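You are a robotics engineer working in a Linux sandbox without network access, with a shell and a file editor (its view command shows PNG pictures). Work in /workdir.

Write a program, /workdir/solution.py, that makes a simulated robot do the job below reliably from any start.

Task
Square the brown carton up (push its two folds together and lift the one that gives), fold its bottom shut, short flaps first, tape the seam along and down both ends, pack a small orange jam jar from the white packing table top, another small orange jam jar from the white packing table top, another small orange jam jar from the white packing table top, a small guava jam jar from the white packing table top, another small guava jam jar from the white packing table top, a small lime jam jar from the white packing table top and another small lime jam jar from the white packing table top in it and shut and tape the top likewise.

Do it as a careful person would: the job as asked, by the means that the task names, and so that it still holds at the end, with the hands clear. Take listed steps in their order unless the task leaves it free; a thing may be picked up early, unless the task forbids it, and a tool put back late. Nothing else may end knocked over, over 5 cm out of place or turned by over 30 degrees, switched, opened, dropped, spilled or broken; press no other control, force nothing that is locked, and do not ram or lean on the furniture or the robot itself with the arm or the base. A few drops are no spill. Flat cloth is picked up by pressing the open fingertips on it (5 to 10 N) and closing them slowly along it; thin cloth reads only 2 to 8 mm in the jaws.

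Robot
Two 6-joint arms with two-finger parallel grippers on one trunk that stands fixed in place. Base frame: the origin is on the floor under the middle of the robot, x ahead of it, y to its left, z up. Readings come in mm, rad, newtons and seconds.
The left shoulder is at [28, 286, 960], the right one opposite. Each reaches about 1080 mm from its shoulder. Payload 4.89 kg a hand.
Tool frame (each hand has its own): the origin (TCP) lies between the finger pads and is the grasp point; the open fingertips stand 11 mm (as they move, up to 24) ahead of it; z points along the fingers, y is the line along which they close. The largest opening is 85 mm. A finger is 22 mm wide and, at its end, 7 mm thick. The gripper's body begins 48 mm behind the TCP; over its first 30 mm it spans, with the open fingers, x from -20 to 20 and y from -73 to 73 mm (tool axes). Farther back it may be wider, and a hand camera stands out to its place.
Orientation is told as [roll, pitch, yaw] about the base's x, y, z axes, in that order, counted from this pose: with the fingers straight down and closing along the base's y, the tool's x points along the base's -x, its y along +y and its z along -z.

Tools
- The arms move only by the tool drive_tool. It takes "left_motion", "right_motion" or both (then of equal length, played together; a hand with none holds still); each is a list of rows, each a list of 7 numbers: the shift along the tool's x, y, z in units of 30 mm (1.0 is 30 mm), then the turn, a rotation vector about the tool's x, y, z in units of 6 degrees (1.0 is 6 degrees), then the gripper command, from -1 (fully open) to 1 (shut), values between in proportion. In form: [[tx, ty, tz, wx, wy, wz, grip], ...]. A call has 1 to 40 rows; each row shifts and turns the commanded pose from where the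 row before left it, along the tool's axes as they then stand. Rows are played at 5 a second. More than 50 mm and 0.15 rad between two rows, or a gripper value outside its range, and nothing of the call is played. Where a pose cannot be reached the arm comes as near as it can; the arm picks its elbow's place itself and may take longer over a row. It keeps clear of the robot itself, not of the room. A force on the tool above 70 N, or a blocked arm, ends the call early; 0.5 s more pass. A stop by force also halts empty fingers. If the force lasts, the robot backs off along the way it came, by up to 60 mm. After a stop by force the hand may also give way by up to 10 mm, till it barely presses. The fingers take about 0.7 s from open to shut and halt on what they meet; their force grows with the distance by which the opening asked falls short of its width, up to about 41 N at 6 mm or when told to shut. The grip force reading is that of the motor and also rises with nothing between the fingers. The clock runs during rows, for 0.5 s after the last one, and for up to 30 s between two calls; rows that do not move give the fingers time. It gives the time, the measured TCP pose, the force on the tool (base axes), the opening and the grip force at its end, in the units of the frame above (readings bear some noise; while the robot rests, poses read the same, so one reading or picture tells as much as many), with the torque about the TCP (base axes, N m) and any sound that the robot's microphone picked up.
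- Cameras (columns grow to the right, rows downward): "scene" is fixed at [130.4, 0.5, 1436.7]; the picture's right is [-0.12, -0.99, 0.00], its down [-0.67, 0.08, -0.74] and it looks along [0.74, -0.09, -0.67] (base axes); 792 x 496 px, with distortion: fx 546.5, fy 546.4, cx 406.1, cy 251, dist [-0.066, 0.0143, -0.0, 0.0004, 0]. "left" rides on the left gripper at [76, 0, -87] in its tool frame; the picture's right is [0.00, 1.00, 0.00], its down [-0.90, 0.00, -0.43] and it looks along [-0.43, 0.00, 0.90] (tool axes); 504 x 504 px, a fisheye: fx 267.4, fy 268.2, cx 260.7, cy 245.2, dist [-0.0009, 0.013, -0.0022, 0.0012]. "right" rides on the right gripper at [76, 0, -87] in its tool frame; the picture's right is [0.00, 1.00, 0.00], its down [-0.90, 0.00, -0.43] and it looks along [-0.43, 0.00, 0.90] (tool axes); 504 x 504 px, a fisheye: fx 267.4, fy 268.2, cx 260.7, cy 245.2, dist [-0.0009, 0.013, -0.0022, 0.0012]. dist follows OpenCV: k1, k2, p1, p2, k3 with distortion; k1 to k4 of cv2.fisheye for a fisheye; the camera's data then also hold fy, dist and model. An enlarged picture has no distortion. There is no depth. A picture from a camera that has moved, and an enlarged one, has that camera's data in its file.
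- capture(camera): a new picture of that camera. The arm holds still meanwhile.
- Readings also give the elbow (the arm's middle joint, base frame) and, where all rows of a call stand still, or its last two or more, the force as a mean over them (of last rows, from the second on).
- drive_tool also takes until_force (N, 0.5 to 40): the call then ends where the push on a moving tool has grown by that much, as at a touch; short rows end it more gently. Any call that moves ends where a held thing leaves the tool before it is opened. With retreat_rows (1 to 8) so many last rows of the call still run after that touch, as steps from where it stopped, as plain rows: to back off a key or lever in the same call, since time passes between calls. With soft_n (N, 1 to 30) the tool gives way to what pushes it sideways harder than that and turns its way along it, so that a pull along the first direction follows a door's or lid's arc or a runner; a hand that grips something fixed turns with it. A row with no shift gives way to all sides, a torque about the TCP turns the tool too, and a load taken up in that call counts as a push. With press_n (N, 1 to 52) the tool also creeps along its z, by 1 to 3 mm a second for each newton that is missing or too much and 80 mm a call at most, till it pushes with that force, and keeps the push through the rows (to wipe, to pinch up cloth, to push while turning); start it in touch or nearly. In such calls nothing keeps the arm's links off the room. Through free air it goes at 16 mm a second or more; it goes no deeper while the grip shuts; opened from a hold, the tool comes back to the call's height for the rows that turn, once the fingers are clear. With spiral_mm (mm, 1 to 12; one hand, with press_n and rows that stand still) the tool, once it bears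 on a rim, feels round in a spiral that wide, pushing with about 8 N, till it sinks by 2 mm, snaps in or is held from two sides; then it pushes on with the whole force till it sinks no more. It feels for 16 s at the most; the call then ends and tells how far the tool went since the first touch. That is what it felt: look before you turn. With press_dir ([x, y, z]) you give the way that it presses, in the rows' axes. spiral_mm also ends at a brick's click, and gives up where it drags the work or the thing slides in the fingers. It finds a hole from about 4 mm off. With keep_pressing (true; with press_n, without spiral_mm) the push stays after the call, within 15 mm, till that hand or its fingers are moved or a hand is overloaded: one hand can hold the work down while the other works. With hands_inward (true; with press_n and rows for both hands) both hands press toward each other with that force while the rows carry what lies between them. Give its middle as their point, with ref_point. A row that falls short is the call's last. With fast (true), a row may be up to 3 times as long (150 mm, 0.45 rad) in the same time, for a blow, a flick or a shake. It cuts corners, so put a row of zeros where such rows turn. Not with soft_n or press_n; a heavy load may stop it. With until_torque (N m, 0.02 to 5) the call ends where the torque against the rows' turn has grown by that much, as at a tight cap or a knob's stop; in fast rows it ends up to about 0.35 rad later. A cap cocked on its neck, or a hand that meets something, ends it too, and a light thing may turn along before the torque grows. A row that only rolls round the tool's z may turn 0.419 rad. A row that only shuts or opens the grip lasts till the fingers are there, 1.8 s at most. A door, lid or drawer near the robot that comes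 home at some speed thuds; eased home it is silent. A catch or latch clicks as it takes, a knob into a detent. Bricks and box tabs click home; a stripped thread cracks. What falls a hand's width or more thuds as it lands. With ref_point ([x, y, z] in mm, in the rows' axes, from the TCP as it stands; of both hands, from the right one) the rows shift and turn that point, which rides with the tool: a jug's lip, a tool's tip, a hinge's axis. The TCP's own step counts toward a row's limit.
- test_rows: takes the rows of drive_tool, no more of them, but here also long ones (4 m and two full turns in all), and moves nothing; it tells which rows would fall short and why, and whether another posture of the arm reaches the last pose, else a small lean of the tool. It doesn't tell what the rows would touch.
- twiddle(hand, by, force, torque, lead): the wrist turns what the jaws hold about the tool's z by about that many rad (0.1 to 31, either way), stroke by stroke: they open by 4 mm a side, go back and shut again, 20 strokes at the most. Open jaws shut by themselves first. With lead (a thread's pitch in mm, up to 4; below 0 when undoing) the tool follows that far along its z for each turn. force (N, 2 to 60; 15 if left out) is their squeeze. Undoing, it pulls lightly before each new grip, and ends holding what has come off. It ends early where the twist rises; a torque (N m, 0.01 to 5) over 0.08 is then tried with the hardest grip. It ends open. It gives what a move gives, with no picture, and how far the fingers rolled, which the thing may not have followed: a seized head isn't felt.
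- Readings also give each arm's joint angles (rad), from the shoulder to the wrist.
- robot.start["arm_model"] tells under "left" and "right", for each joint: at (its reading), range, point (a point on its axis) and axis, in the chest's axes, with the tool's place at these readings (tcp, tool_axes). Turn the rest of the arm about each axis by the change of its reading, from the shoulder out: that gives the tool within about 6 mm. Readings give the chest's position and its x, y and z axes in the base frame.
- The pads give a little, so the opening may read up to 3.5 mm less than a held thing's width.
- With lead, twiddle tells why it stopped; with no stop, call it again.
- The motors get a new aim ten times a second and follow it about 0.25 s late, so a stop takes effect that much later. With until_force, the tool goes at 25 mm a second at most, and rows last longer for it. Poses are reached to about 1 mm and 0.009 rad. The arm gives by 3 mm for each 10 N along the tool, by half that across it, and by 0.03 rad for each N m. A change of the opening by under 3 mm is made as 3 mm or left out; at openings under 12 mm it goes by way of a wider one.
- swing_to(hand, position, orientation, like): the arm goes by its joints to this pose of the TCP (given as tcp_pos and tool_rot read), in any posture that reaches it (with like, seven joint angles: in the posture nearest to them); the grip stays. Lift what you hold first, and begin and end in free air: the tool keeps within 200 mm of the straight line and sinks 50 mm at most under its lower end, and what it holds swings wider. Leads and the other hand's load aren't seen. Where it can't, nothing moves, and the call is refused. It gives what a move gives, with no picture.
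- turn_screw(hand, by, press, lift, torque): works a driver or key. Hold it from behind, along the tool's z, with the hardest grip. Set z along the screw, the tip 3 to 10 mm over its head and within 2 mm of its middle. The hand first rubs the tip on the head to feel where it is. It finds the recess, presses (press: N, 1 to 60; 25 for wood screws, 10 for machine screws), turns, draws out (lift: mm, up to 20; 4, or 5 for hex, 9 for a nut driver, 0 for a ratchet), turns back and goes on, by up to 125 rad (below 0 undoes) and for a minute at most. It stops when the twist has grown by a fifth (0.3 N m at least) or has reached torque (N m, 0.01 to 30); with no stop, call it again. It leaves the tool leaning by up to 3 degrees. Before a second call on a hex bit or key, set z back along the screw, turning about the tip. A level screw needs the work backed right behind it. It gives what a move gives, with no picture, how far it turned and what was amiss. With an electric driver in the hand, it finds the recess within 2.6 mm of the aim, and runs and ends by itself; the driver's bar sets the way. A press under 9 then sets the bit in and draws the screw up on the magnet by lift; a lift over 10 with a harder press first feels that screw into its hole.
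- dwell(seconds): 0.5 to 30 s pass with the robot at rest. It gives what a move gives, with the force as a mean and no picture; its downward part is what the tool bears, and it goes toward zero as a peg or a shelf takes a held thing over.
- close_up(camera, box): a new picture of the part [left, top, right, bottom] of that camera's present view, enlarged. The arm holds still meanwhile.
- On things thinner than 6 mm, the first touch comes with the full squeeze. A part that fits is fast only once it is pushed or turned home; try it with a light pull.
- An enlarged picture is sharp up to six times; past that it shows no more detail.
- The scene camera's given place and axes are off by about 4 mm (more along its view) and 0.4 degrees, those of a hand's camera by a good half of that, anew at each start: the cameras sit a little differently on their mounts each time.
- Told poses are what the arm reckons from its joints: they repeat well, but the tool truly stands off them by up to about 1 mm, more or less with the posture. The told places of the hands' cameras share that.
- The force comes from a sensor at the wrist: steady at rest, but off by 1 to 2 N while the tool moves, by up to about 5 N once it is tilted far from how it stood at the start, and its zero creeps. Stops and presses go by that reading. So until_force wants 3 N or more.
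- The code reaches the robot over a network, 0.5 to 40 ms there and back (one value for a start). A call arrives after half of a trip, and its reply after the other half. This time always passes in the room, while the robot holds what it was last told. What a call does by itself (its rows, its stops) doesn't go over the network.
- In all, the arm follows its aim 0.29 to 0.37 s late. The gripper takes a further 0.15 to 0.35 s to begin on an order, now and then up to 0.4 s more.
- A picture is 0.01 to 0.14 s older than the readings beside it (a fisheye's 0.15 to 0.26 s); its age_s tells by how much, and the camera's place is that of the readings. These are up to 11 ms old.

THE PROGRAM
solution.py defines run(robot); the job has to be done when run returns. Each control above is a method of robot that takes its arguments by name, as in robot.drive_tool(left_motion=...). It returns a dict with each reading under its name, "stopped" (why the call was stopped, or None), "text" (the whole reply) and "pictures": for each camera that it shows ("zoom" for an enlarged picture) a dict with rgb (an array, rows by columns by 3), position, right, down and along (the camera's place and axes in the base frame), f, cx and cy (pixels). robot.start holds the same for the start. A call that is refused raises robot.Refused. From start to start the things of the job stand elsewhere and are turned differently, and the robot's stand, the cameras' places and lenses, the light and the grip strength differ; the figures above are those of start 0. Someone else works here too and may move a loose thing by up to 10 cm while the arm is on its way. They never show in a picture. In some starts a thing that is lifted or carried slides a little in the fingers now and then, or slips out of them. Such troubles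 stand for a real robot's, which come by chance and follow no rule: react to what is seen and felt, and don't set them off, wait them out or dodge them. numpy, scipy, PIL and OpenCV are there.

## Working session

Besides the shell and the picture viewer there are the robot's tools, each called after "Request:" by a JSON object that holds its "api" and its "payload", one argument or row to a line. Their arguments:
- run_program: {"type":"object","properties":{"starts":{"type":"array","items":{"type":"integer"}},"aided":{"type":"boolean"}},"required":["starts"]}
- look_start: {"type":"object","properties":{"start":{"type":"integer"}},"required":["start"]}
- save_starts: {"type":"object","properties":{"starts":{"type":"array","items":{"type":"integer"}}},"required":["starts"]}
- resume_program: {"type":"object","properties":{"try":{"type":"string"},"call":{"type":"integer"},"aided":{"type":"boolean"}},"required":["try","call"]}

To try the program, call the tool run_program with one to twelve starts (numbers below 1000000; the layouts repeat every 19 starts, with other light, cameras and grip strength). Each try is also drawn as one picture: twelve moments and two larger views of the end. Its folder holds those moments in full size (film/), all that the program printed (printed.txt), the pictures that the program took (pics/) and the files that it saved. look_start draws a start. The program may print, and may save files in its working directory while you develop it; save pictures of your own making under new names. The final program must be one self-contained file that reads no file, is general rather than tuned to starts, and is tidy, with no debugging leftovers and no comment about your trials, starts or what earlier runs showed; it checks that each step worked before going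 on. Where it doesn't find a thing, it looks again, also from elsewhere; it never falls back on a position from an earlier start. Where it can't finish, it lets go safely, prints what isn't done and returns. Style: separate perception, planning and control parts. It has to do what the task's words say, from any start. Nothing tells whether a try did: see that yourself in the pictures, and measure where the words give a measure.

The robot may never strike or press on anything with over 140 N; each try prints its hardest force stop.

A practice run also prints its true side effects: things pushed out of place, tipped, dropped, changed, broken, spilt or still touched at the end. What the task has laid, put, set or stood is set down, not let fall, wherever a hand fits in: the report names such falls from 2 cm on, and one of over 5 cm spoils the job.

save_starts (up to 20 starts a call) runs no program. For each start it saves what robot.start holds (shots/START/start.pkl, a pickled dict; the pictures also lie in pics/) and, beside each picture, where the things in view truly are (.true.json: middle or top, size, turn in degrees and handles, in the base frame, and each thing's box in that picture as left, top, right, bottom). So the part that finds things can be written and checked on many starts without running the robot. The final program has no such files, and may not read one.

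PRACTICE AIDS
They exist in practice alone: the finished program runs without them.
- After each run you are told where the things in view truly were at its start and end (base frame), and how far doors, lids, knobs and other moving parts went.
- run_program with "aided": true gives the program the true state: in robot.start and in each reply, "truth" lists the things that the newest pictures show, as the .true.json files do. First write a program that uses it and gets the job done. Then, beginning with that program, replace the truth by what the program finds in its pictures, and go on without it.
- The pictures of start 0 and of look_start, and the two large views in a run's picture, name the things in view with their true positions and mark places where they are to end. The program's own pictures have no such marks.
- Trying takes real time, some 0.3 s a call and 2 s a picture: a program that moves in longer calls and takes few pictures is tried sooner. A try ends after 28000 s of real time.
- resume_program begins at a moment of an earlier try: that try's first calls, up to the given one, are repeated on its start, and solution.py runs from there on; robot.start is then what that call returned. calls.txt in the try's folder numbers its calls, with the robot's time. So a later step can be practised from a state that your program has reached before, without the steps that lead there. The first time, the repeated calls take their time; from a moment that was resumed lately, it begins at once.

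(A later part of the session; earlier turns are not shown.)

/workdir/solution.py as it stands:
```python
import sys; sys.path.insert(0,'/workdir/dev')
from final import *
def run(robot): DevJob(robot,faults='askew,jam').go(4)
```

Request:
{"api": "run_program", "payload": {
  "starts": [78,13,18,16,8,10],
  "aided": true
}}

```text
start 78: the program ran to its end; ended at 349 s after 170 calls; force stops 0; side effects: none; picture: runs/063_start78/film.png
truly, at the start (base frame, mm): small orange jam jar middle [714.0, -105.0, 766.0], turned -59.0 degrees; brown carton inside top [528.0, 88.0, 813.0], turned -44.0 degrees; small orange jam jar middle [812.0, -182.0, 766.0], turned -38.0 degrees; small orange jam jar middle [785.0, -59.0, 766.0], turned -37.0 degrees; small guava jam jar middle [817.0, 92.0, 766.0], turned -26.0 degrees; small guava jam jar middle [876.0, -95.0, 766.0], turned -53.0 degrees; small lime jam jar middle [866.0, 13.0, 766.0], turned -40.0 degrees; small lime jam jar middle [931.0, -44.0, 766.0], turned -34.0 degrees; brown carton left top flap middle [582.0, 193.0, 748.0], turned to 0.0 degrees (shut 90.0, open 0.0); brown carton front top flap middle [609.0, 171.0, 742.0], turned to 0.0 degrees (shut 90.0, open 0.0); brown carton right bottom flap middle [627.0, -61.0, 744.0], turned to -0.0 degrees (shut 90.0, open 0.0); brown carton left wall middle [529.0, 139.0, 748.0], turned to 2.0 degrees (shut 90.0, open 0.0); brown carton back bottom flap middle [599.0, -40.0, 751.0], turned to 0.0 degrees (shut 90.0, open 0.0); red tape gun middle [457.0, 340.0, 769.0], turned 50.0 degrees; carton leaflet middle [840.0, 295.0, 873.0], turned -46.0 degrees; brown carton left bottom flap middle [477.0, 86.0, 748.0], turned to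 0.0 degrees (shut 90.0, open 0.0)
truly, at the end (base frame, mm): brown carton middle [526.0, 121.0, 854.0], turned -119.0 degrees; small orange jam jar middle [714.0, -105.0, 766.0], turned -59.0 degrees; brown carton inside top [589.0, 86.0, 891.0], turned -119.0 degrees; small orange jam jar middle [812.0, -182.0, 766.0], turned -38.0 degrees; small orange jam jar middle [801.0, -116.0, 766.0], turned -36.0 degrees; small guava jam jar middle [817.0, 92.0, 766.0], turned -26.0 degrees; small guava jam jar middle [876.0, -95.0, 766.0], turned -53.0 degrees; small lime jam jar middle [866.0, 13.0, 766.0], turned -40.0 degrees; small lime jam jar middle [931.0, -44.0, 766.0], turned -34.0 degrees; brown carton left bottom flap middle [627.0, 150.0, 893.0], turned to 89.9 degrees (shut 90.0, open 0.0); brown carton right bottom flap middle [554.0, 28.0, 893.0], turned to 90.0 degrees (shut 90.0, open 0.0); brown carton right wall middle [538.0, -4.0, 854.0], turned to 92.6 degrees (shut 90.0, open 0.0); brown carton left wall middle [643.0, 182.0, 854.0], turned to 92.6 degrees (shut 90.0, open 0.0); brown carton back bottom flap middle [623.0, 74.0, 897.0], turned to 89.9 degrees (shut 90.0, open 0.0); brown carton front bottom flap middle [557.0, 104.0, 897.0], turned to 90.3 degrees (shut 90.0, open 0.0); brown carton back wall middle [655.0, 56.0, 854.0], turned to 87.4 degrees (shut 90.0, open 0.0)
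truly, parts that move: brown carton left top flap turns from 90 (shut) to 0 (open) degrees: 0 at the start, 0 to 0 on the way, -0 at the end; brown carton front top flap turns from 90 (shut) to 0 (open) degrees: 0 at the start, 0 to 1 on the way, 1 at the end; brown carton right bottom flap turns from 90 (shut) to 0 (open) degrees: -0 at the start, -0 to 102.3 on the way, 90 at the end; brown carton left wall turns from 90 (shut) to 0 (open) degrees: 2 at the start, 2 to 135 on the way, 92.6 at the end; brown carton back bottom flap turns from 90 (shut) to 0 (open) degrees: 0 at the start, -1.5 to 89.9 on the way, 89.9 at the end; brown carton left bottom flap turns from 90 (shut) to 0 (open) degrees: 0 at the start, -2.3 to 101.6 on the way, 89.9 at the end; brown carton back top flap turns from 90 (shut) to 0 (open) degrees: 0 at the start, 0 to 1.4 on the way, 1.3 at the end; brown carton right wall turns from 90 (shut) to 0 (open) degrees: 2 at the start, 2 to 135 on the way, 92.6 at the end

start 13: the program ran to its end; ended at 354 s after 158 calls; force stops 0; side effects: none; picture: runs/063_start13/film.png
truly, at the start (base frame, mm): brown carton middle [390.0, -285.0, 742.0], turned -90.0 degrees; small orange jam jar middle [278.0, -593.0, 766.0], turned -101.0 degrees; brown carton inside top [353.0, -285.0, 813.0], turned -90.0 degrees; small orange jam jar middle [317.0, -668.0, 766.0], turned -90.0 degrees; small orange jam jar middle [356.0, -593.0, 766.0], turned -79.0 degrees; small guava jam jar middle [395.0, -668.0, 766.0], turned -101.0 degrees; small guava jam jar middle [434.0, -593.0, 766.0], turned -90.0 degrees; small lime jam jar middle [512.0, -593.0, 766.0], turned -101.0 degrees; small lime jam jar middle [473.0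, -668.0, 766.0], turned -79.0 degrees; ice pop mould middle [400.0, -955.0, 942.0], turned -88.0 degrees; ice pop mould middle [400.0, -887.0, 942.0], turned -93.0 degrees; ice pop mould middle [400.0, -819.0, 942.0], turned -86.0 degrees; ice pop mould middle [485.0, -921.0, 942.0], turned -83.0 degrees; ice pop mould middle [485.0, -853.0, 942.0], turned -96.0 degrees; red tape gun middle [414.0, -83.0, 769.0], turned 5.0 degrees; ice pop stand middle [440.0, -1125.0, 921.0], turned -90.0 degrees
truly, at the end (base frame, mm): brown carton middle [501.0, -326.0, 854.0], turned 30.0 degrees; small orange jam jar middle [278.0, -593.0, 766.0], turned -101.0 degrees; brown carton inside top [465.0, -264.0, 891.0], turned 30.0 degrees; small orange jam jar middle [317.0, -668.0, 766.0], turned -90.0 degrees; small orange jam jar middle [356.0, -593.0, 766.0], turned -79.0 degrees; small guava jam jar middle [395.0, -668.0, 766.0], turned -101.0 degrees; small guava jam jar middle [434.0, -593.0, 766.0], turned -90.0 degrees; small lime jam jar middle [512.0, -593.0, 766.0], turned -101.0 degrees; small lime jam jar middle [473.0, -668.0, 766.0], turned -79.0 degrees; brown carton left bottom flap middle [400.0, -300.0, 893.0], turned to 90.0 degrees (shut 90.0, open 0.0); brown carton right bottom flap middle [525.0, -230.0, 893.0], turned to 90.0 degrees (shut 90.0, open 0.0); brown carton back bottom flap middle [442.0, -235.0, 897.0], turned to 90.3 degrees (shut 90.0, open 0.0); brown carton right wall middle [555.0, -211.0, 854.0], turned to 92.0 degrees (shut 90.0, open 0.0); brown carton left wall middle [370.0, -319.0, 854.0], turned to 92.0 degrees (shut 90.0, open 0.0); brown carton front bottom flap middle [483.0, -295.0, 897.0], turned to 90.3 degrees (shut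 90.0, open 0.0); brown carton back wall middle [424.0, -204.0, 854.0], turned to 88.0 degrees (shut 90.0, open 0.0)
truly, parts that move: brown carton back top flap turns from 90 (shut) to 0 (open) degrees: 0 at the start, 0 to 2.1 on the way, 1 at the end; brown carton back wall turns from 90 (shut) to 0 (open) degrees: 178 at the start, 45 to 178 on the way, 88 at the end; brown carton right wall turns from 90 (shut) to 0 (open) degrees: 2 at the start, 2 to 92.5 on the way, 92 at the end; brown carton front top flap turns from 90 (shut) to 0 (open) degrees: 0 at the start, 0 to 1.8 on the way, 1.4 at the end; brown carton back bottom flap turns from 90 (shut) to 0 (open) degrees: 0 at the start, -1.5 to 90.7 on the way, 90.3 at the end; brown carton right bottom flap turns from 90 (shut) to 0 (open) degrees: -0 at the start, -0 to 102 on the way, 90 at the end; brown carton left top flap turns from 90 (shut) to 0 (open) degrees: 0 at the start, 0 to 0 on the way, 0 at the end; brown carton left bottom flap turns from 90 (shut) to 0 (open) degrees: 0 at the start, -0.6 to 103 on the way, 90 at the end

start 18: the program ran to its end; ended at 351 s after 160 calls; force stops 0; side effects: none; picture: runs/063_start18/film.png
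truly, at the start (base frame, mm): brown carton middle [388.0, -249.0, 742.0], turned -116.0 degrees; small orange jam jar middle [276.0, -532.0, 766.0], turned -81.0 degrees; brown carton inside top [355.0, -233.0, 813.0], turned -116.0 degrees; small orange jam jar middle [346.0, -533.0, 766.0], turned -91.0 degrees; small orange jam jar middle [284.0, -619.0, 766.0], turned -103.0 degrees; small guava jam jar middle [390.0, -612.0, 766.0], turned -122.0 degrees; small guava jam jar middle [438.0, -540.0, 766.0], turned -73.0 degrees; small lime jam jar middle [510.0, -626.0, 766.0], turned -76.0 degrees; small lime jam jar middle [494.0, -454.0, 766.0], turned -80.0 degrees; ice pop mould middle [400.0, -905.0, 942.0], turned -88.0 degrees; ice pop mould middle [400.0, -837.0, 942.0], turned -93.0 degrees; ice pop mould middle [400.0, -769.0, 942.0], turned -86.0 degrees; ice pop mould middle [485.0, -871.0, 942.0], turned -83.0 degrees; ice pop stand middle [440.0, -1075.0, 921.0], turned -90.0 degrees; ice pop mould middle [485.0, -803.0, 942.0], turned -96.0 degrees; red tape gun middle [404.0, -28.0, 769.0], turned 5.0 degrees
truly, at the end (base frame, mm): brown carton middle [456.0, -279.0, 854.0], turned 20.0 degrees; small orange jam jar middle [276.0, -532.0, 766.0], turned -81.0 degrees; brown carton inside top [431.0, -212.0, 891.0], turned 20.0 degrees; small orange jam jar middle [346.0, -533.0, 766.0], turned -91.0 degrees; small orange jam jar middle [284.0, -619.0, 766.0], turned -103.0 degrees; small guava jam jar middle [390.0, -612.0, 766.0], turned -122.0 degrees; small guava jam jar middle [438.0, -540.0, 766.0], turned -73.0 degrees; small lime jam jar middle [510.0, -626.0, 766.0], turned -76.0 degrees; small lime jam jar middle [494.0,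 -454.0, 766.0], turned -80.0 degrees; brown carton left bottom flap middle [362.0, -236.0, 893.0], turned to 89.9 degrees (shut 90.0, open 0.0); brown carton right bottom flap middle [496.0, -189.0, 893.0], turned to 89.9 degrees (shut 90.0, open 0.0); brown carton back bottom flap middle [414.0, -180.0, 897.0], turned to 90.3 degrees (shut 90.0, open 0.0); brown carton right wall middle [529.0, -175.0, 854.0], turned to 92.0 degrees (shut 90.0, open 0.0); brown carton left wall middle [329.0, -250.0, 854.0], turned to 92.0 degrees (shut 90.0, open 0.0); brown carton front bottom flap middle [444.0, -246.0, 897.0], turned to 90.3 degrees (shut 90.0, open 0.0); brown carton back wall middle [402.0, -146.0, 854.0], turned to 88.0 degrees (shut 90.0, open 0.0)
truly, parts that move: brown carton back top flap turns from 90 (shut) to 0 (open) degrees: 0 at the start, 0 to 2.9 on the way, 1.7 at the end; brown carton back wall turns from 90 (shut) to 0 (open) degrees: 178 at the start, 45 to 178 on the way, 88 at the end; brown carton front top flap turns from 90 (shut) to 0 (open) degrees: 0 at the start, 0 to 1.6 on the way, 0.9 at the end; brown carton left top flap turns from 90 (shut) to 0 (open) degrees: 0 at the start, 0 to 0.4 on the way, 0.4 at the end; brown carton left bottom flap turns from 90 (shut) to 0 (open) degrees: 0 at the start, -2.5 to 103.7 on the way, 89.9 at the end; brown carton front bottom flap turns from 90 (shut) to 0 (open) degrees: 0 at the start, -1.5 to 90.3 on the way, 90.3 at the end; brown carton left wall turns from 90 (shut) to 0 (open) degrees: 2 at the start, 2 to 135 on the way, 92 at the end; brown carton right top flap turns from 90 (shut) to 0 (open) degrees: -0 at the start, -0.1 to -0 on the way, -0.1 at the end

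start 16: the program ran to its end; ended at 341 s after 158 calls; force stops 0; side effects: none; picture: runs/063_start16/film.png
truly, at the start (base frame, mm): brown carton middle [462.0, -244.0, 742.0], turned -99.0 degrees; small orange jam jar middle [406.0, -520.0, 766.0], turned -75.0 degrees; brown carton inside top [426.0, -238.0, 813.0], turned -99.0 degrees; small orange jam jar middle [322.0, -505.0, 766.0], turned -94.0 degrees; small orange jam jar middle [324.0, -619.0, 766.0], turned -74.0 degrees; small guava jam jar middle [491.0, -521.0, 766.0], turned -81.0 degrees; small guava jam jar middle [408.0, -627.0, 766.0], turned -122.0 degrees; small lime jam jar middle [521.0, -614.0, 766.0], turned -78.0 degrees; small lime jam jar middle [557.0, -542.0, 766.0], turned -95.0 degrees; ice pop mould middle [450.0, -769.0, 942.0], turned -86.0 degrees; red tape gun middle [478.0, -30.0, 769.0], turned 6.0 degrees; ice pop mould middle [535.0, -803.0, 942.0], turned -96.0 degrees; ice pop mould middle [450.0, -837.0, 942.0], turned -93.0 degrees; brown carton left top flap middle [542.0, -221.0, 748.0], turned to 0.0 degrees (shut 90.0, open 0.0); brown carton left wall middle [468.0, -209.0, 748.0], turned to 2.0 degrees (shut 90.0, open 0.0); brown carton front top flap middle [540.0, -256.0, 742.0], turned to 0.0 degrees (shut 90.0, open 0.0)
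truly, at the end (base frame, mm): brown carton middle [480.0, -279.0, 854.0], turned 20.0 degrees; small orange jam jar middle [406.0, -520.0, 766.0], turned -75.0 degrees; brown carton inside top [455.0, -212.0, 891.0], turned 20.0 degrees; small orange jam jar middle [322.0, -505.0, 766.0], turned -94.0 degrees; small orange jam jar middle [324.0, -619.0, 766.0], turned -74.0 degrees; small guava jam jar middle [491.0, -521.0, 766.0], turned -81.0 degrees; small guava jam jar middle [408.0, -627.0, 766.0], turned -122.0 degrees; small lime jam jar middle [521.0, -614.0, 766.0], turned -78.0 degrees; small lime jam jar middle [557.0, -542.0, 766.0], turned -95.0 degrees; brown carton left bottom flap middle [386.0, -236.0, 893.0], turned to 90.0 degrees (shut 90.0, open 0.0); brown carton right bottom flap middle [520.0, -189.0, 893.0], turned to 90.0 degrees (shut 90.0, open 0.0); brown carton back bottom flap middle [438.0, -179.0, 897.0], turned to 90.3 degrees (shut 90.0, open 0.0); brown carton right wall middle [553.0, -175.0, 854.0], turned to 91.8 degrees (shut 90.0, open 0.0); brown carton left wall middle [353.0, -249.0, 854.0], turned to 91.8 degrees (shut 90.0, open 0.0); brown carton front bottom flap middle [468.0, -245.0, 897.0], turned to 90.2 degrees (shut 90.0, open 0.0); brown carton back wall middle [426.0, -146.0, 854.0], turned to 88.2 degrees (shut 90.0, open 0.0)
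truly, parts that move: brown carton left top flap turns from 90 (shut) to 0 (open) degrees: 0 at the start, 0 to 0 on the way, 0 at the end; brown carton left wall turns from 90 (shut) to 0 (open) degrees: 2 at the start, 2 to 135 on the way, 91.8 at the end; brown carton front top flap turns from 90 (shut) to 0 (open) degrees: 0 at the start, 0 to 1.7 on the way, 1.5 at the end; brown carton back top flap turns from 90 (shut) to 0 (open) degrees: 0 at the start, 0 to 3.2 on the way, 1.5 at the end; brown carton right top flap turns from 90 (shut) to 0 (open) degrees: -0 at the start, -0 to -0 on the way, -0 at the end; brown carton back wall turns from 90 (shut) to 0 (open) degrees: 178 at the start, 45 to 178 on the way, 88.2 at the end; brown carton right wall turns from 90 (shut) to 0 (open) degrees: 2 at the start, 2 to 135 on the way, 91.8 at the end; brown carton back bottom flap turns from 90 (shut) to 0 (open) degrees: 0 at the start, -1.5 to 90.7 on the way, 90.3 at the end

start 8: the program ran to its end; ended at 349 s after 162 calls; force stops 0; side effects: none; picture: runs/063_start8/film.png
truly, at the start (base frame, mm): brown carton middle [390.0, -235.0, 742.0], turned -90.0 degrees; small orange jam jar middle [278.0, -543.0, 766.0], turned -101.0 degrees; brown carton inside top [353.0, -235.0, 813.0], turned -90.0 degrees; small orange jam jar middle [317.0, -618.0, 766.0], turned -90.0 degrees; small orange jam jar middle [356.0, -543.0, 766.0], turned -79.0 degrees; small guava jam jar middle [434.0, -543.0, 766.0], turned -90.0 degrees; small guava jam jar middle [395.0, -618.0, 766.0], turned -101.0 degrees; small lime jam jar middle [512.0, -543.0, 766.0], turned -101.0 degrees; small lime jam jar middle [473.0, -618.0, 766.0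], turned -79.0 degrees; ice pop mould middle [400.0, -905.0, 942.0], turned -88.0 degrees; ice pop mould middle [400.0, -837.0, 942.0], turned -93.0 degrees; red tape gun middle [414.0, -33.0, 769.0], turned 5.0 degrees; ice pop mould middle [400.0, -769.0, 942.0], turned -86.0 degrees; brown carton left top flap middle [465.0, -200.0, 748.0], turned to 0.0 degrees (shut 90.0, open 0.0); ice pop mould middle [485.0, -871.0, 942.0], turned -83.0 degrees; ice pop stand middle [440.0, -1075.0, 921.0], turned -90.0 degrees
truly, at the end (base frame, mm): brown carton middle [455.0, -281.0, 854.0], turned 20.0 degrees; small orange jam jar middle [278.0, -543.0, 766.0], turned -101.0 degrees; brown carton inside top [431.0, -214.0, 891.0], turned 20.0 degrees; small orange jam jar middle [317.0, -618.0, 766.0], turned -90.0 degrees; small orange jam jar middle [356.0, -543.0, 766.0], turned -79.0 degrees; small guava jam jar middle [434.0, -543.0, 766.0], turned -90.0 degrees; small guava jam jar middle [395.0, -618.0, 766.0], turned -101.0 degrees; small lime jam jar middle [512.0, -543.0, 766.0], turned -101.0 degrees; small lime jam jar middle [473.0, -618.0, 766.0], turned -79.0 degrees; brown carton left bottom flap middle [361.0, -238.0, 893.0], turned to 89.9 degrees (shut 90.0, open 0.0); brown carton right bottom flap middle [495.0, -191.0, 893.0], turned to 89.9 degrees (shut 90.0, open 0.0); brown carton back bottom flap middle [413.0, -181.0, 897.0], turned to 90.3 degrees (shut 90.0, open 0.0); brown carton right wall middle [528.0, -177.0, 854.0], turned to 92.0 degrees (shut 90.0, open 0.0); brown carton left wall middle [328.0, -251.0, 854.0], turned to 92.0 degrees (shut 90.0, open 0.0); brown carton front bottom flap middle [443.0, -247.0, 897.0], turned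 to 90.1 degrees (shut 90.0, open 0.0); brown carton back wall middle [401.0, -148.0, 854.0], turned to 88.0 degrees (shut 90.0, open 0.0)
truly, parts that move: brown carton left top flap turns from 90 (shut) to 0 (open) degrees: 0 at the start, 0 to 0 on the way, 0 at the end; brown carton back top flap turns from 90 (shut) to 0 (open) degrees: 0 at the start, 0 to 2.4 on the way, 1.4 at the end; brown carton back wall turns from 90 (shut) to 0 (open) degrees: 178 at the start, 45 to 178 on the way, 88 at the end; brown carton right wall turns from 90 (shut) to 0 (open) degrees: 2 at the start, 2 to 92.6 on the way, 92 at the end; brown carton right bottom flap turns from 90 (shut) to 0 (open) degrees: -0 at the start, -0 to 102.3 on the way, 89.9 at the end; brown carton back bottom flap turns from 90 (shut) to 0 (open) degrees: 0 at the start, -1.5 to 90.7 on the way, 90.3 at the end; brown carton front top flap turns from 90 (shut) to 0 (open) degrees: 0 at the start, 0 to 1.6 on the way, 1.3 at the end; brown carton left bottom flap turns from 90 (shut) to 0 (open) degrees: 0 at the start, -1.1 to 103.7 on the way, 89.9 at the end

start 10: the program ran to its end; ended at 322 s after 153 calls; force stops 0; side effects: none; picture: runs/063_start10/film.png
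truly, at the start (base frame, mm): brown carton middle [569.0, 208.0, 742.0], turned -51.0 degrees; small orange jam jar middle [651.0, -68.0, 766.0], turned -61.0 degrees; brown carton inside top [540.0, 184.0, 813.0], turned -51.0 degrees; small orange jam jar middle [735.0, -28.0, 766.0], turned -46.0 degrees; small orange jam jar middle [751.0, -128.0, 766.0], turned -38.0 degrees; small guava jam jar middle [793.0, -73.0, 766.0], turned -78.0 degrees; small guava jam jar middle [783.0, 38.0, 766.0], turned -41.0 degrees; small lime jam jar middle [875.0, 3.0, 766.0], turned -9.0 degrees; small lime jam jar middle [839.0, 80.0, 766.0], turned -70.0 degrees; carton leaflet middle [808.0, 324.0, 873.0], turned -45.0 degrees; brown carton left top flap middle [604.0, 282.0, 748.0], turned to 0.0 degrees (shut 90.0, open 0.0); brown carton front top flap middle [630.0, 258.0, 742.0], turned to 0.0 degrees (shut 90.0, open 0.0); brown carton left wall middle [546.0, 235.0, 748.0], turned to 2.0 degrees (shut 90.0, open 0.0); red tape gun middle [431.0, 384.0, 769.0], turned 48.0 degrees; brown carton back bottom flap middle [596.0, 50.0, 751.0], turned to 0.0 degrees (shut 90.0, open 0.0); ice pop mould middle [933.0, -155.0, 942.0], turned -41.0 degrees
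truly, at the end (base frame, mm): brown carton middle [660.0, 30.0, 854.0], turned 61.0 degrees; small orange jam jar middle [651.0, -68.0, 766.0], turned -61.0 degrees; brown carton inside top [597.0, 64.0, 891.0], turned 61.0 degrees; small orange jam jar middle [735.0, -28.0, 766.0], turned -46.0 degrees; small orange jam jar middle [751.0, -128.0, 766.0], turned -38.0 degrees; small guava jam jar middle [793.0, -73.0, 766.0], turned -78.0 degrees; small guava jam jar middle [783.0, 38.0, 766.0], turned -41.0 degrees; small lime jam jar middle [875.0, 3.0, 766.0], turned -9.0 degrees; small lime jam jar middle [839.0, 80.0, 766.0], turned -70.0 degrees; brown carton right bottom flap middle [631.0, 125.0, 893.0], turned to 89.9 degrees (shut 90.0, open 0.0); brown carton left bottom flap middle [562.0, 1.0, 893.0], turned to 89.9 degrees (shut 90.0, open 0.0); brown carton left wall middle [545.0, -31.0, 854.0], turned to 91.2 degrees (shut 90.0, open 0.0); brown carton right wall middle [648.0, 157.0, 854.0], turned to 91.2 degrees (shut 90.0, open 0.0); brown carton front bottom flap middle [629.0, 47.0, 897.0], turned to 90.2 degrees (shut 90.0, open 0.0); brown carton back bottom flap middle [564.0, 79.0, 897.0], turned to 90.3 degrees (shut 90.0, open 0.0); brown carton back wall middle [533.0, 96.0, 854.0], turned to 88.8 degrees (shut 90.0, open 0.0)
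truly, parts that move: brown carton left top flap turns from 90 (shut) to 0 (open) degrees: 0 at the start, 0 to 0 on the way, 0 at the end; brown carton front top flap turns from 90 (shut) to 0 (open) degrees: 0 at the start, -0.2 to 1.4 on the way, 1.4 at the end; brown carton left wall turns from 90 (shut) to 0 (open) degrees: 2 at the start, 2 to 135 on the way, 91.2 at the end; brown carton back bottom flap turns from 90 (shut) to 0 (open) degrees: 0 at the start, -1.5 to 90.7 on the way, 90.3 at the end; brown carton left bottom flap turns from 90 (shut) to 0 (open) degrees: 0 at the start, -2.2 to 103.8 on the way, 89.9 at the end; brown carton front bottom flap turns from 90 (shut) to 0 (open) degrees: 0 at the start, -1.5 to 90.2 on the way, 90.2 at the end; brown carton right bottom flap turns from 90 (shut) to 0 (open) degrees: -0 at the start, -0 to 102.4 on the way, 89.9 at the end; brown carton back wall turns from 90 (shut) to 0 (open) degrees: 178 at the start, 45 to 178 on the way, 88.8 at the end
```

```bash
cd /workdir && for s in 78 13 18 16 8 10; do echo "--- $s"; sed -n '/^== 3/,$p' runs/063_start$s/log.txt | grep -E '^(RETRY|TROUBLE|CRASH|FAULT|==)|tape v|sounded|carton v|plan (fold|carry)' | cut -c1-170; done
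```

```text
--- 78
== 3 fold the bottom shut and tape it @call 76 t=161
   plan fold the short flaps pair -9
   carton v31 q0.87 [397.3 104.6 110.4] moved [-1.6  0.2  2.8] c91.3 [97.  97.  -2.4 -1.3] | err [-1.4  1.3  0.1] max 3.4 bw=88 lbf=102 lw=92 rbf=102 rw=92
   plan fold the left flap l self 98
FAULT jam
RETRY injected ['close:215', 'fold:254']
   carton v34 q0.91 [400.3 106.4 110.1] moved [-0.8 -3.1  2.4] c91.5 [90.6 88.1 -1.4 44.9] | err [-0.5 -0.8  0.1] max 2.3 bw=88 fbf=44 lbf=84 lw=92 rbf=88 rw=92
   plan carry the carton l lim6 16
   carton v39 q0.87 [371.  117.3 105.2] moved [-1.  -0.8  0. ] c91.7 [90.5 88.1 -1.8 44.2] | err [-1.4  0.2  0.1] max 2.8 bw=88 fbf=44 lbf=84 lw=92 rbf=88 rw=92
   plan fold the left flap l self 97
   carton v40 q0.88 [371.3 117.  105.1] moved [-0.3 -0.2 -0.1] c92.7 [90.2 90.  -1.1 89. ] | err [-2.1 -0.9  0.1] max 2.7 bw=87 lw=93 rw=93
   plan fold the right flap r reach 20
   carton v41 q0.87 [371.  118.8 105. ] moved [ 1.8 -0.2 -0.1] c91.2 [90. 90. 90. 90.] | err [-0.7 -1.4  0.1] max 2.9 bbf=88 bw=88 lw=92
   sounded True
   carton v47 q0.89 [371.1 119.8 105.6] moved [ 0.9 -0.3  0.6] c91.9 [90.  90.  90.1 90.1] | err [-1.3 -0.1  0.1] max 2.4 bw=87 lw=93 rw=93
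   tape v49 True 77 74 74 74 76 77 75 76 72 75 74 72 72 72 73 70 71 51 49 44 14 15 15
== END 4 @call 169
--- 13
== 3 fold the bottom shut and tape it @call 65 t=174
   plan fold the short flaps pair -11
   carton v26 q0.88 [298.3 236.8 117.1] moved [-1.3 -0.6  2.8] c92.3 [97.  97.  -1.9 -1.9] | err [-1.  -0.7  0.2] max 1.5 bw=88 lbf=103 lw=92 rbf=102 rw=92
   plan fold the left flap l self 97
FAULT jam
RETRY injected ['close:215', 'fold:254']
   carton v29 q0.90 [304.5 240.9 117.1] moved [-0.1 -7.9  2.8] c91.8 [90.5 87.9 -0.6 43.6] | err [-0.2 -1.6  0.2] max 2.0 bbf=44 bw=88 lbf=88 lw=92 rbf=84 rw=92
   plan carry the carton l lim6 49
   carton v34 q0.91 [281.  250.1 120.2] moved [-0.2 -1.1  0.2] c91.9 [90.1 87.9 -0.8 42.8] | err [-0.2 -1.4  0.2] max 1.8 bbf=43 bw=88 ftf=2 lbf=88 lw=92 rbf=84 rw=92
   plan fold the left flap l self 97
   carton v35 q0.87 [281.2 250.3 120.2] moved [ 0.1 -0.3 -0.1] c92.0 [90.2 90.  -0.7 88.4] | err [-0.6 -1.4  0.2] max 2.0 bw=88 lw=92 rw=92
   plan fold the right flap r lim6 74
   carton v36 q0.97 [281.9 249.8 120.1] moved [-0.8 -0.3 -0.1] c91.1 [90.  90.  90.  90.1] | err [-1.2 -2.   0.2] max 3.2 bw=88 fbf=88 rw=92
   sounded True
   carton v42 q0.88 [280.9 251.9 120.2] moved [ 2.3 -0.2  0.1] c92.1 [90. 90. 90. 90.] | err [-0.8 -0.9  0.2] max 1.7 bw=88 lw=92 rw=92
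   tape v44 True 51 55 56 58 59 59 61 63 66 66 67 68 68 70 69 68 72 49 51 55 42 41 40
== END 4 @call 157
--- 18
== 3 fold the bottom shut and tape it @call 67 t=169
   plan fold the short flaps pair -9
   carton v26 q0.88 [294.8 202.6 109. ] moved [1.7 0.3 3.3] c92.0 [97.  97.  -1.6 -1.9] | err [ 0.3 -0.1 -0.1] max 1.1 bw=88 lbf=104 lw=92 rbf=102 rw=92
   plan fold the left flap l self 96
FAULT jam
RETRY injected ['close:215', 'fold:254']
   carton v29 q0.88 [303.  204.7 109. ] moved [ 1.4 -8.3  3.3] c91.9 [90.4 88.5 -1.1 43.8] | err [-0.9 -0.8 -0.1] max 1.7 bbf=44 lbf=88 rbf=85
   plan carry the carton l gun 47
   carton v34 q0.89 [279.6 215.7 110.2] moved [-0.3  0.6  0.1] c91.8 [90.5 88.5 -1.3 43.7] | err [-1.4  0.4 -0.1] max 1.7 bbf=43 ftf=2 lbf=88 rbf=84
   plan fold the left flap l self 96
   carton v35 q0.98 [278.9 215.7 110.4] moved [0.2 0.6 0.2] c91.7 [90.1 90.  -1.4 89.1] | err [-1.3  0.3 -0.1] max 1.6 bw=88 lw=92 rw=92
   plan fold the right flap r carton 70
   carton v36 q0.78 [276.6 215.5 110.4] moved [0.7 2.2 0. ] c91.3 [90.  90.  89.9 90.1] | err [-0.6  1.5 -0.1] max 1.8 bw=88 fbf=87 rw=92
   sounded True
   carton v42 q0.91 [278.7 218.4 110.4] moved [ 2. -3. -0.] c92.0 [90.  90.  89.9 90.2] | err [-0.7 -0.2 -0.1] max 1.0 btf=2 bw=88 lw=92 rw=92
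   tape v44 True 38 37 41 42 65 66 69 70 74 71 71 74 72 73 69 71 68 39 44 52 52 53 49
== END 4 @call 159
--- 16
== 3 fold the bottom shut and tape it @call 65 t=158
   plan fold the short flaps pair -11
   carton v26 q0.89 [299.6 178.3 106.8] moved [ 0.4 -0.1  3.5] c92.3 [97.  97.  -2.  -1.3] | err [ 0.2  0.1 -0.1] max 0.8 bw=88 lbf=104 lw=92 rbf=102 rw=92
   plan fold the left flap l self 96
FAULT jam
RETRY injected ['close:215', 'fold:254']
   carton v29 q0.88 [305.9 180.3 106.6] moved [ 0.9 -6.7  3.2] c92.1 [91.6 88.3 -1.  43.7] | err [-0.4 -0.4 -0.1] max 1.3 bbf=44 bw=88 lbf=88 lw=92 rbf=84 rw=92
   plan carry the carton l gun 48
   carton v34 q0.92 [278.8 190.9 110.2] moved [0.2 1.2 0.2] c91.9 [91.1 88.3 -1.1 43.9] | err [-0.   0.6 -0.1] max 0.9 bbf=44 bw=88 ftf=2 lbf=88 lw=92 rbf=84 rw=92
   plan fold the left flap l self 96
   carton v35 q0.96 [276.5 189.9 110.4] moved [-0.1  2.6  0.2] c91.5 [90.3 90.  -1.5 89.1] | err [-0.3  1.9 -0.1] max 2.6 bw=88 lw=92 rw=92
   plan fold the right flap r carton 68
   carton v36 q0.82 [276.1 190.3 110.4] moved [ 0.5  0.2 -0. ] c91.4 [90.  90.  90.  90.1] | err [ 0.1  1.5 -0.1] max 1.7 bw=88 fbf=88 rw=92
   sounded True
   carton v42 q0.88 [278.7 192.  110.1] moved [ 0.7 -3.  -0.3] c92.4 [90.  90.  89.8 90.1] | err [-0.2 -0.2 -0.1] max 0.8 bw=88 lw=92 rw=92
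   tape v44 True 49 51 64 64 65 65 67 70 74 73 75 75 73 75 71 73 70 36 40 45 40 40 33
== END 4 @call 157
--- 8
== 3 fold the bottom shut and tape it @call 67 t=162
   plan fold the short flaps pair -9
   carton v26 q0.83 [295.8 200.  107.5] moved [-0.4  0.7  2.7] c92.5 [97.  97.  -2.1 -1.3] | err [-1.2  1.  -0.4] max 2.3 bw=88 lbf=104 lw=92 rbf=102 rw=92
   plan fold the left flap l self 96
FAULT jam
RETRY injected ['close:215', 'fold:254']
   carton v29 q0.81 [304.4 202.  107.6] moved [-0.7 -8.1  2.9] c92.1 [91.1 89.1  3.3 45.1] | err [-1.7 -0.5 -0.4] max 2.1 bbf=44 bw=88 lbf=88 lw=92 rbf=84 rw=92
   plan carry the carton l gun 44
   carton v34 q0.81 [281.  215.7 109.9] moved [-0.8 -0.8 -0.2] c92.1 [90.9 89.1 -0.2 44.8] | err [-2.  -0.2 -0.4] max 2.2 bbf=44 bw=88 ftf=2 lbf=88 lw=92 rbf=84
   plan fold the left flap l self 96
   carton v35 q0.98 [279.7 215.3 110.3] moved [0.  1.3 0.3] c91.7 [90.3 90.  -1.5 89.4] | err [-2.1  1.  -0.4] max 2.9 bw=88 lw=92 rw=92
   plan fold the right flap r carton 70
   carton v36 q0.87 [278.6 215.9 110.6] moved [0.9 0.9 0.3] c91.3 [90.  90.  90.  90.1] | err [-1.4  1.6 -0.4] max 3.0 bw=88 fbf=88 rw=92
   sounded True
   carton v42 q0.93 [280.7 217.3 110.3] moved [ 0.6 -2.4 -0.2] c92.1 [90.  90.  89.8 90.2] | err [-1.2 -0.1 -0.4] max 1.5 bw=88 lw=92 rw=92
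   tape v44 True 44 45 49 50 64 59 65 71 71 71 72 75 73 70 67 71 70 38 42 47 36 37 34
== END 4 @call 161
--- 10
== 3 fold the bottom shut and tape it @call 66 t=153
   plan fold the short flaps pair -9
   carton v26 q0.84 [442.5 106.2 104.9] moved [ 2.2 -0.1  3.1] c91.8 [97.  97.   1.8 -2.9] | err [ 0.1 -0.6  0.6] max 1.4 bw=88 lbf=104 lw=92 rbf=102 rw=92
   plan fold the left flap l self 97
FAULT jam
RETRY injected ['close:215', 'fold:254']
   carton v29 q0.85 [443.3 105.2 104.9] moved [ 1.  -0.6  3.2] c92.1 [90.1 84.7 -1.1 43.2] | err [-1.1  0.9  0.6] max 1.9 bbf=44 bw=88 lbf=88 lw=92 rbf=84 rw=92
   plan fold the left flap l self 97
   carton v30 q0.97 [441.5 104.3 105.1] moved [-0.4  2.   0.2] c91.9 [90.2 90.  -1.3 88.4] | err [-1.9  1.6  0.6] max 2.6 bw=88 lw=92 rw=92
   plan fold the right flap r reach 24
   carton v31 q0.97 [444.5 106.4 104.4] moved [ 1.2 -3.5 -0.7] c91.3 [90. 90. 90. 90.] | err [-0.3 -3.   0.6] max 4.2 bw=88 fbf=87 rw=92
   sounded True
   carton v37 q0.72 [443.2 106.4 106.3] moved [0.4 1.3 1.9] c91.3 [90. 90. 90. 90.] | err [0.3 0.3 0.6] max 1.6 
   tape v39 True 79 74 77 75 75 74 75 76 74 73 74 76 76 77 74 73 77 53 50 48 22 24 21
== END 4 @call 152
```

```bash
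cd /workdir && ./build && python dev/unused.py; rm -rf src_r064; cp -r src src_r064
```

```text
2772 solution.py
unused: ['run']
duplicate top-level: []
unused local __init__ low
unused local __init__ high
unused local capsules gap
unused local margins points
unused local margins parts
unused local without names
unused local clearance points
unused local resting place
unused local __init__ q
unused local jar_solids corners
unused local carried frame
undefined top self
unused local raised height
unused local at frame
unused local at z
unused local moved poses
unused local stand_way lying
unused local stand_way place
unused local right_flap_plans shut
unused local pack_plans top
unused local pack_plans floor
unused local holding pitch
unused local standing corner
unused local gun_spot hub
unused local free goal
unused local feet spot
unused local colour_score marks
unused local colour_score moved
unused local box_edges step
unused local lambda x
unused local lambda eye
unused local lambda x
unused local fit_edges pieces
unused local misses middles
unused local fit_mounts x
unused local lambda eye
unused local barest_spots around
unused local find_carton reach
unused local find_carton off
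unused local find_loose_jar reach
unused local calibrate doubts
unused local forget place
unused local see_jars rim
unused local grip rows
unused local move i
unused local move a
unused local move b
unused local follow index
unused local follow p
unused local drive done
unused local reaches index
unused local feel_table spots
long lines: [(233, 134), (371, 131), (835, 133), (956, 133), (1031, 132), (1073, 136), (1076, 135), (1114, 131), (1175, 139), (1178, 136), (1202, 131), (1320, 133), (1636, 131)]
```

Request:
{"api": "run_program", "payload": {
  "starts": [88,89,90,91,92,93,94,95,96,97,98,99]
}}

```text
start 88: the program ran to its end; ended at 933 s after 512 calls; force stops 0; side effects: parcel gun on the floor; picture: runs/064_start88/film.png
truly, at the start (base frame, mm): brown carton middle [582.0, 14.0, 742.0], turned -35.0 degrees; small orange jam jar middle [832.0, -280.0, 766.0], turned -36.0 degrees; brown carton inside top [560.0, -16.0, 813.0], turned -35.0 degrees; small orange jam jar middle [811.0, -145.0, 766.0], turned -53.0 degrees; small orange jam jar middle [767.0, -218.0, 766.0], turned -56.0 degrees; small guava jam jar middle [903.0, -209.0, 766.0], turned -46.0 degrees; small guava jam jar middle [848.0, -90.0, 766.0], turned -47.0 degrees; small lime jam jar middle [899.0, -42.0, 766.0], turned -34.0 degrees; small lime jam jar middle [975.0, -122.0, 766.0], turned -31.0 degrees; brown carton left top flap middle [596.0, 96.0, 748.0], turned to 0.0 degrees (shut 90.0, open 0.0); brown carton front top flap middle [627.0, 78.0, 742.0], turned to 0.0 degrees (shut 90.0, open 0.0); red tape gun middle [492.0, 234.0, 769.0], turned 50.0 degrees; brown carton left wall middle [553.0, 34.0, 748.0], turned to 2.0 degrees (shut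 90.0, open 0.0); brown carton back top flap middle [741.0, -2.0, 751.0], turned to 0.0 degrees (shut 90.0, open 0.0); brown carton left bottom flap middle [510.0, -27.0, 748.0], turned to 0.0 degrees (shut 90.0, open 0.0); carton leaflet middle [927.0, 168.0, 873.0], turned -39.0 degrees
truly, at the end (base frame, mm): brown carton middle [655.0, 2.0, 785.0], turned -119.0 degrees; small orange jam jar middle [629.0, 107.0, 773.0], turned -110.0 degrees; small guava jam jar middle [594.0, 41.0, 769.0], turned -60.0 degrees; small lime jam jar middle [651.0, 60.0, 773.0], turned 41.0 degrees; small lime jam jar middle [607.0, -19.0, 773.0], turned 134.0 degrees; brown carton left top flap middle [627.0, 102.0, 825.0], turned to 88.6 degrees (shut 90.0, open 0.0); brown carton left wall middle [645.0, 133.0, 785.0], turned to 92.5 degrees (shut 90.0, open 0.0); brown carton back top flap middle [556.0, 63.0, 851.0], turned to 50.4 degrees (shut 90.0, open 0.0); brown carton right top flap middle [561.0, -24.0, 825.0], turned to 88.6 degrees (shut 90.0, open 0.0); brown carton front top flap middle [632.0, 15.0, 852.0], turned to 48.6 degrees (shut 90.0, open 0.0); brown carton back wall middle [532.0, 76.0, 785.0], turned to 87.5 degrees (shut 90.0, open 0.0); brown carton left bottom flap middle [627.0, 102.0, 745.0], turned to 89.7 degrees (shut 90.0, open 0.0); brown carton right wall middle [542.0, -55.0, 785.0], turned to 92.5 degrees (shut 90.0, open 0.0); brown carton front bottom flap middle [624.0, 19.0, 742.0], turned to 90.0 degrees (shut 90.0, open 0.0); carton leaflet middle [927.0, 168.0, 873.0], turned -39.0 degrees
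truly, parts that move: brown carton left top flap turns from 90 (shut) to 0 (open) degrees: 0 at the start, -99 to 103.9 on the way, 88.6 at the end; brown carton front top flap turns from 90 (shut) to 0 (open) degrees: 0 at the start, -96.1 to 88.4 on the way, 48.6 at the end; brown carton left wall turns from 90 (shut) to 0 (open) degrees: 2 at the start, 2 to 135 on the way, 92.5 at the end; brown carton back top flap turns from 90 (shut) to 0 (open) degrees: 0 at the start, -96.8 to 90.7 on the way, 50.4 at the end; brown carton left bottom flap turns from 90 (shut) to 0 (open) degrees: 0 at the start, -0.6 to 103.4 on the way, 89.7 at the end; brown carton back bottom flap turns from 90 (shut) to 0 (open) degrees: 0 at the start, -0.4 to 90.7 on the way, 90 at the end; brown carton right bottom flap turns from 90 (shut) to 0 (open) degrees: -0 at the start, -0 to 101.8 on the way, 89.7 at the end; brown carton back wall turns from 90 (shut) to 0 (open) degrees: 178 at the start, 45 to 178 on the way, 87.5 at the end
Trying again, as the right hand has lost what it held.
Trying again, as the right hand has lost what it held.
Trying again, as the left hand has lost what it held.
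Trying again, as the gun is not found.
Trying again, as the gun is not found.
Trying again, as the gun is not found.
Given up, as the gun is not found. Not done: fold the top shut and tape it; leave the tape gun in its place.

start 89: the program ran to its end; ended at 796 s after 404 calls; force stops 0; side effects: none; picture: runs/064_start89/film.png
truly, at the start (base frame, mm): brown carton middle [390.0, -285.0, 742.0], turned -90.0 degrees; small orange jam jar middle [278.0, -593.0, 766.0], turned -101.0 degrees; brown carton inside top [353.0, -285.0, 813.0], turned -90.0 degrees; small orange jam jar middle [317.0, -668.0, 766.0], turned -90.0 degrees; small orange jam jar middle [356.0, -593.0, 766.0], turned -79.0 degrees; small guava jam jar middle [395.0, -668.0, 766.0], turned -101.0 degrees; small guava jam jar middle [434.0, -593.0, 766.0], turned -90.0 degrees; small lime jam jar middle [512.0, -593.0, 766.0], turned -101.0 degrees; small lime jam jar middle [473.0, -668.0, 766.0], turned -79.0 degrees; ice pop mould middle [400.0, -955.0, 942.0], turned -88.0 degrees; ice pop mould middle [400.0, -887.0, 942.0], turned -93.0 degrees; ice pop mould middle [400.0, -819.0, 942.0], turned -86.0 degrees; red tape gun middle [414.0, -83.0, 769.0], turned 5.0 degrees; ice pop mould middle [485.0, -921.0, 942.0], turned -83.0 degrees; ice pop mould middle [485.0, -853.0, 942.0], turned -96.0 degrees; ice pop stand middle [440.0, -1125.0, 921.0], turned -90.0 degrees
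truly, at the end (base frame, mm): brown carton middle [491.0, -310.0, 785.0], turned -145.0 degrees; brown carton right top flap middle [395.0, -292.0, 824.0], turned to 90.0 degrees (shut 90.0, open 0.0); brown carton left top flap middle [510.0, -208.0, 824.0], turned to 90.0 degrees (shut 90.0, open 0.0); brown carton back top flap middle [435.0, -218.0, 828.0], turned to 90.3 degrees (shut 90.0, open 0.0); brown carton left wall middle [540.0, -189.0, 785.0], turned to 92.5 degrees (shut 90.0, open 0.0); brown carton right wall middle [365.0, -311.0, 785.0], turned to 92.5 degrees (shut 90.0, open 0.0); brown carton front top flap middle [471.0, -281.0, 828.0], turned to 90.3 degrees (shut 90.0, open 0.0); brown carton back wall middle [414.0, -189.0, 785.0], turned to 87.5 degrees (shut 90.0, open 0.0); red tape gun middle [424.0, -82.0, 769.0], turned 6.0 degrees; carton leaflet middle [699.0, -365.0, 873.0], turned -90.0 degrees
truly, parts that move: brown carton back top flap turns from 90 (shut) to 0 (open) degrees: 0 at the start, -96 to 90.7 on the way, 90.3 at the end; brown carton right top flap turns from 90 (shut) to 0 (open) degrees: -0 at the start, -96.7 to 102.8 on the way, 90 at the end; brown carton back wall turns from 90 (shut) to 0 (open) degrees: 178 at the start, 45 to 178 on the way, 87.5 at the end; brown carton right wall turns from 90 (shut) to 0 (open) degrees: 2 at the start, 2 to 92.6 on the way, 92.5 at the end; brown carton front top flap turns from 90 (shut) to 0 (open) degrees: 0 at the start, -97.5 to 90.3 on the way, 90.3 at the end; brown carton back bottom flap turns from 90 (shut) to 0 (open) degrees: 0 at the start, -1.5 to 90.7 on the way, 90 at the end; brown carton left top flap turns from 90 (shut) to 0 (open) degrees: 0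 at the start, -97.5 to 102.5 on the way, 90 at the end; brown carton left bottom flap turns from 90 (shut) to 0 (open) degrees: 0 at the start, -1.1 to 103.6 on the way, 89.7 at the end
The carton is packed and taped.

start 90: the program ran to its end; ended at 778 s after 417 calls; force stops 0; side effects: none; picture: runs/064_start90/film.png
truly, at the start (base frame, mm): small orange jam jar middle [692.0, -195.0, 766.0], turned -55.0 degrees; brown carton inside top [557.0, 45.0, 813.0], turned -49.0 degrees; small orange jam jar middle [783.0, -178.0, 766.0], turned -50.0 degrees; small orange jam jar middle [744.0, -242.0, 766.0], turned -53.0 degrees; small guava jam jar middle [848.0, -156.0, 766.0], turned -43.0 degrees; small guava jam jar middle [802.0, -106.0, 766.0], turned -43.0 degrees; small lime jam jar middle [879.0, -47.0, 766.0], turned -76.0 degrees; small lime jam jar middle [958.0, -77.0, 766.0], turned -37.0 degrees; red tape gun middle [457.0, 269.0, 769.0], turned 50.0 degrees; brown carton left top flap middle [619.0, 145.0, 748.0], turned to 0.0 degrees (shut 90.0, open 0.0); brown carton left wall middle [562.0, 96.0, 748.0], turned to 2.0 degrees (shut 90.0, open 0.0); brown carton back bottom flap middle [617.0, -88.0, 751.0], turned to 0.0 degrees (shut 90.0, open 0.0); brown carton left bottom flap middle [506.0, 47.0, 748.0], turned to 0.0 degrees (shut 90.0, open 0.0); brown carton front top flap middle [645.0, 121.0, 742.0], turned to 0.0 degrees (shut 90.0, open 0.0); brown carton front bottom flap middle [526.0, 18.0, 742.0], turned to 0.0 degrees (shut 90.0, open 0.0); brown carton right wall middle [700.0, -64.0, 744.0], turned to 2.0 degrees (shut 90.0, open 0.0)
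truly, at the end (base frame, mm): brown carton middle [645.0, 18.0, 785.0], turned -118.0 degrees; brown carton left top flap middle [615.0, 118.0, 824.0], turned to 89.8 degrees (shut 90.0, open 0.0); brown carton right top flap middle [550.0, -9.0, 824.0], turned to 89.8 degrees (shut 90.0, open 0.0); brown carton left wall middle [633.0, 149.0, 785.0], turned to 92.3 degrees (shut 90.0, open 0.0); brown carton right wall middle [532.0, -39.0, 785.0], turned to 92.3 degrees (shut 90.0, open 0.0); brown carton front top flap middle [613.0, 35.0, 828.0], turned to 90.1 degrees (shut 90.0, open 0.0); brown carton back top flap middle [552.0, 75.0, 828.0], turned to 90.2 degrees (shut 90.0, open 0.0); carton leaflet middle [873.0, 230.0, 873.0], turned -44.0 degrees; brown carton back wall middle [521.0, 91.0, 785.0], turned to 87.7 degrees (shut 90.0, open 0.0); red tape gun middle [462.0, 276.0, 769.0], turned 52.0 degrees
truly, parts that move: brown carton left top flap turns from 90 (shut) to 0 (open) degrees: 0 at the start, -99.4 to 101.2 on the way, 89.8 at the end; brown carton left wall turns from 90 (shut) to 0 (open) degrees: 2 at the start, 2 to 135 on the way, 92.3 at the end; brown carton back bottom flap turns from 90 (shut) to 0 (open) degrees: 0 at the start, -1.5 to 90.7 on the way, 90 at the end; brown carton left bottom flap turns from 90 (shut) to 0 (open) degrees: 0 at the start, -2.7 to 104.5 on the way, 89.7 at the end; brown carton front top flap turns from 90 (shut) to 0 (open) degrees: 0 at the start, -95.4 to 90.1 on the way, 90.1 at the end; brown carton front bottom flap turns from 90 (shut) to 0 (open) degrees: 0 at the start, -1.5 to 90.3 on the way, 90 at the end; brown carton right wall turns from 90 (shut) to 0 (open) degrees: 2 at the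 start, 2 to 135 on the way, 92.3 at the end; brown carton right bottom flap turns from 90 (shut) to 0 (open) degrees: -0 at the start, -0 to 102.7 on the way, 89.7 at the end
The carton is packed and taped.

start 91: the program ran to its end; ended at 766 s after 402 calls; force stops 0; side effects: none; picture: runs/064_start91/film.png
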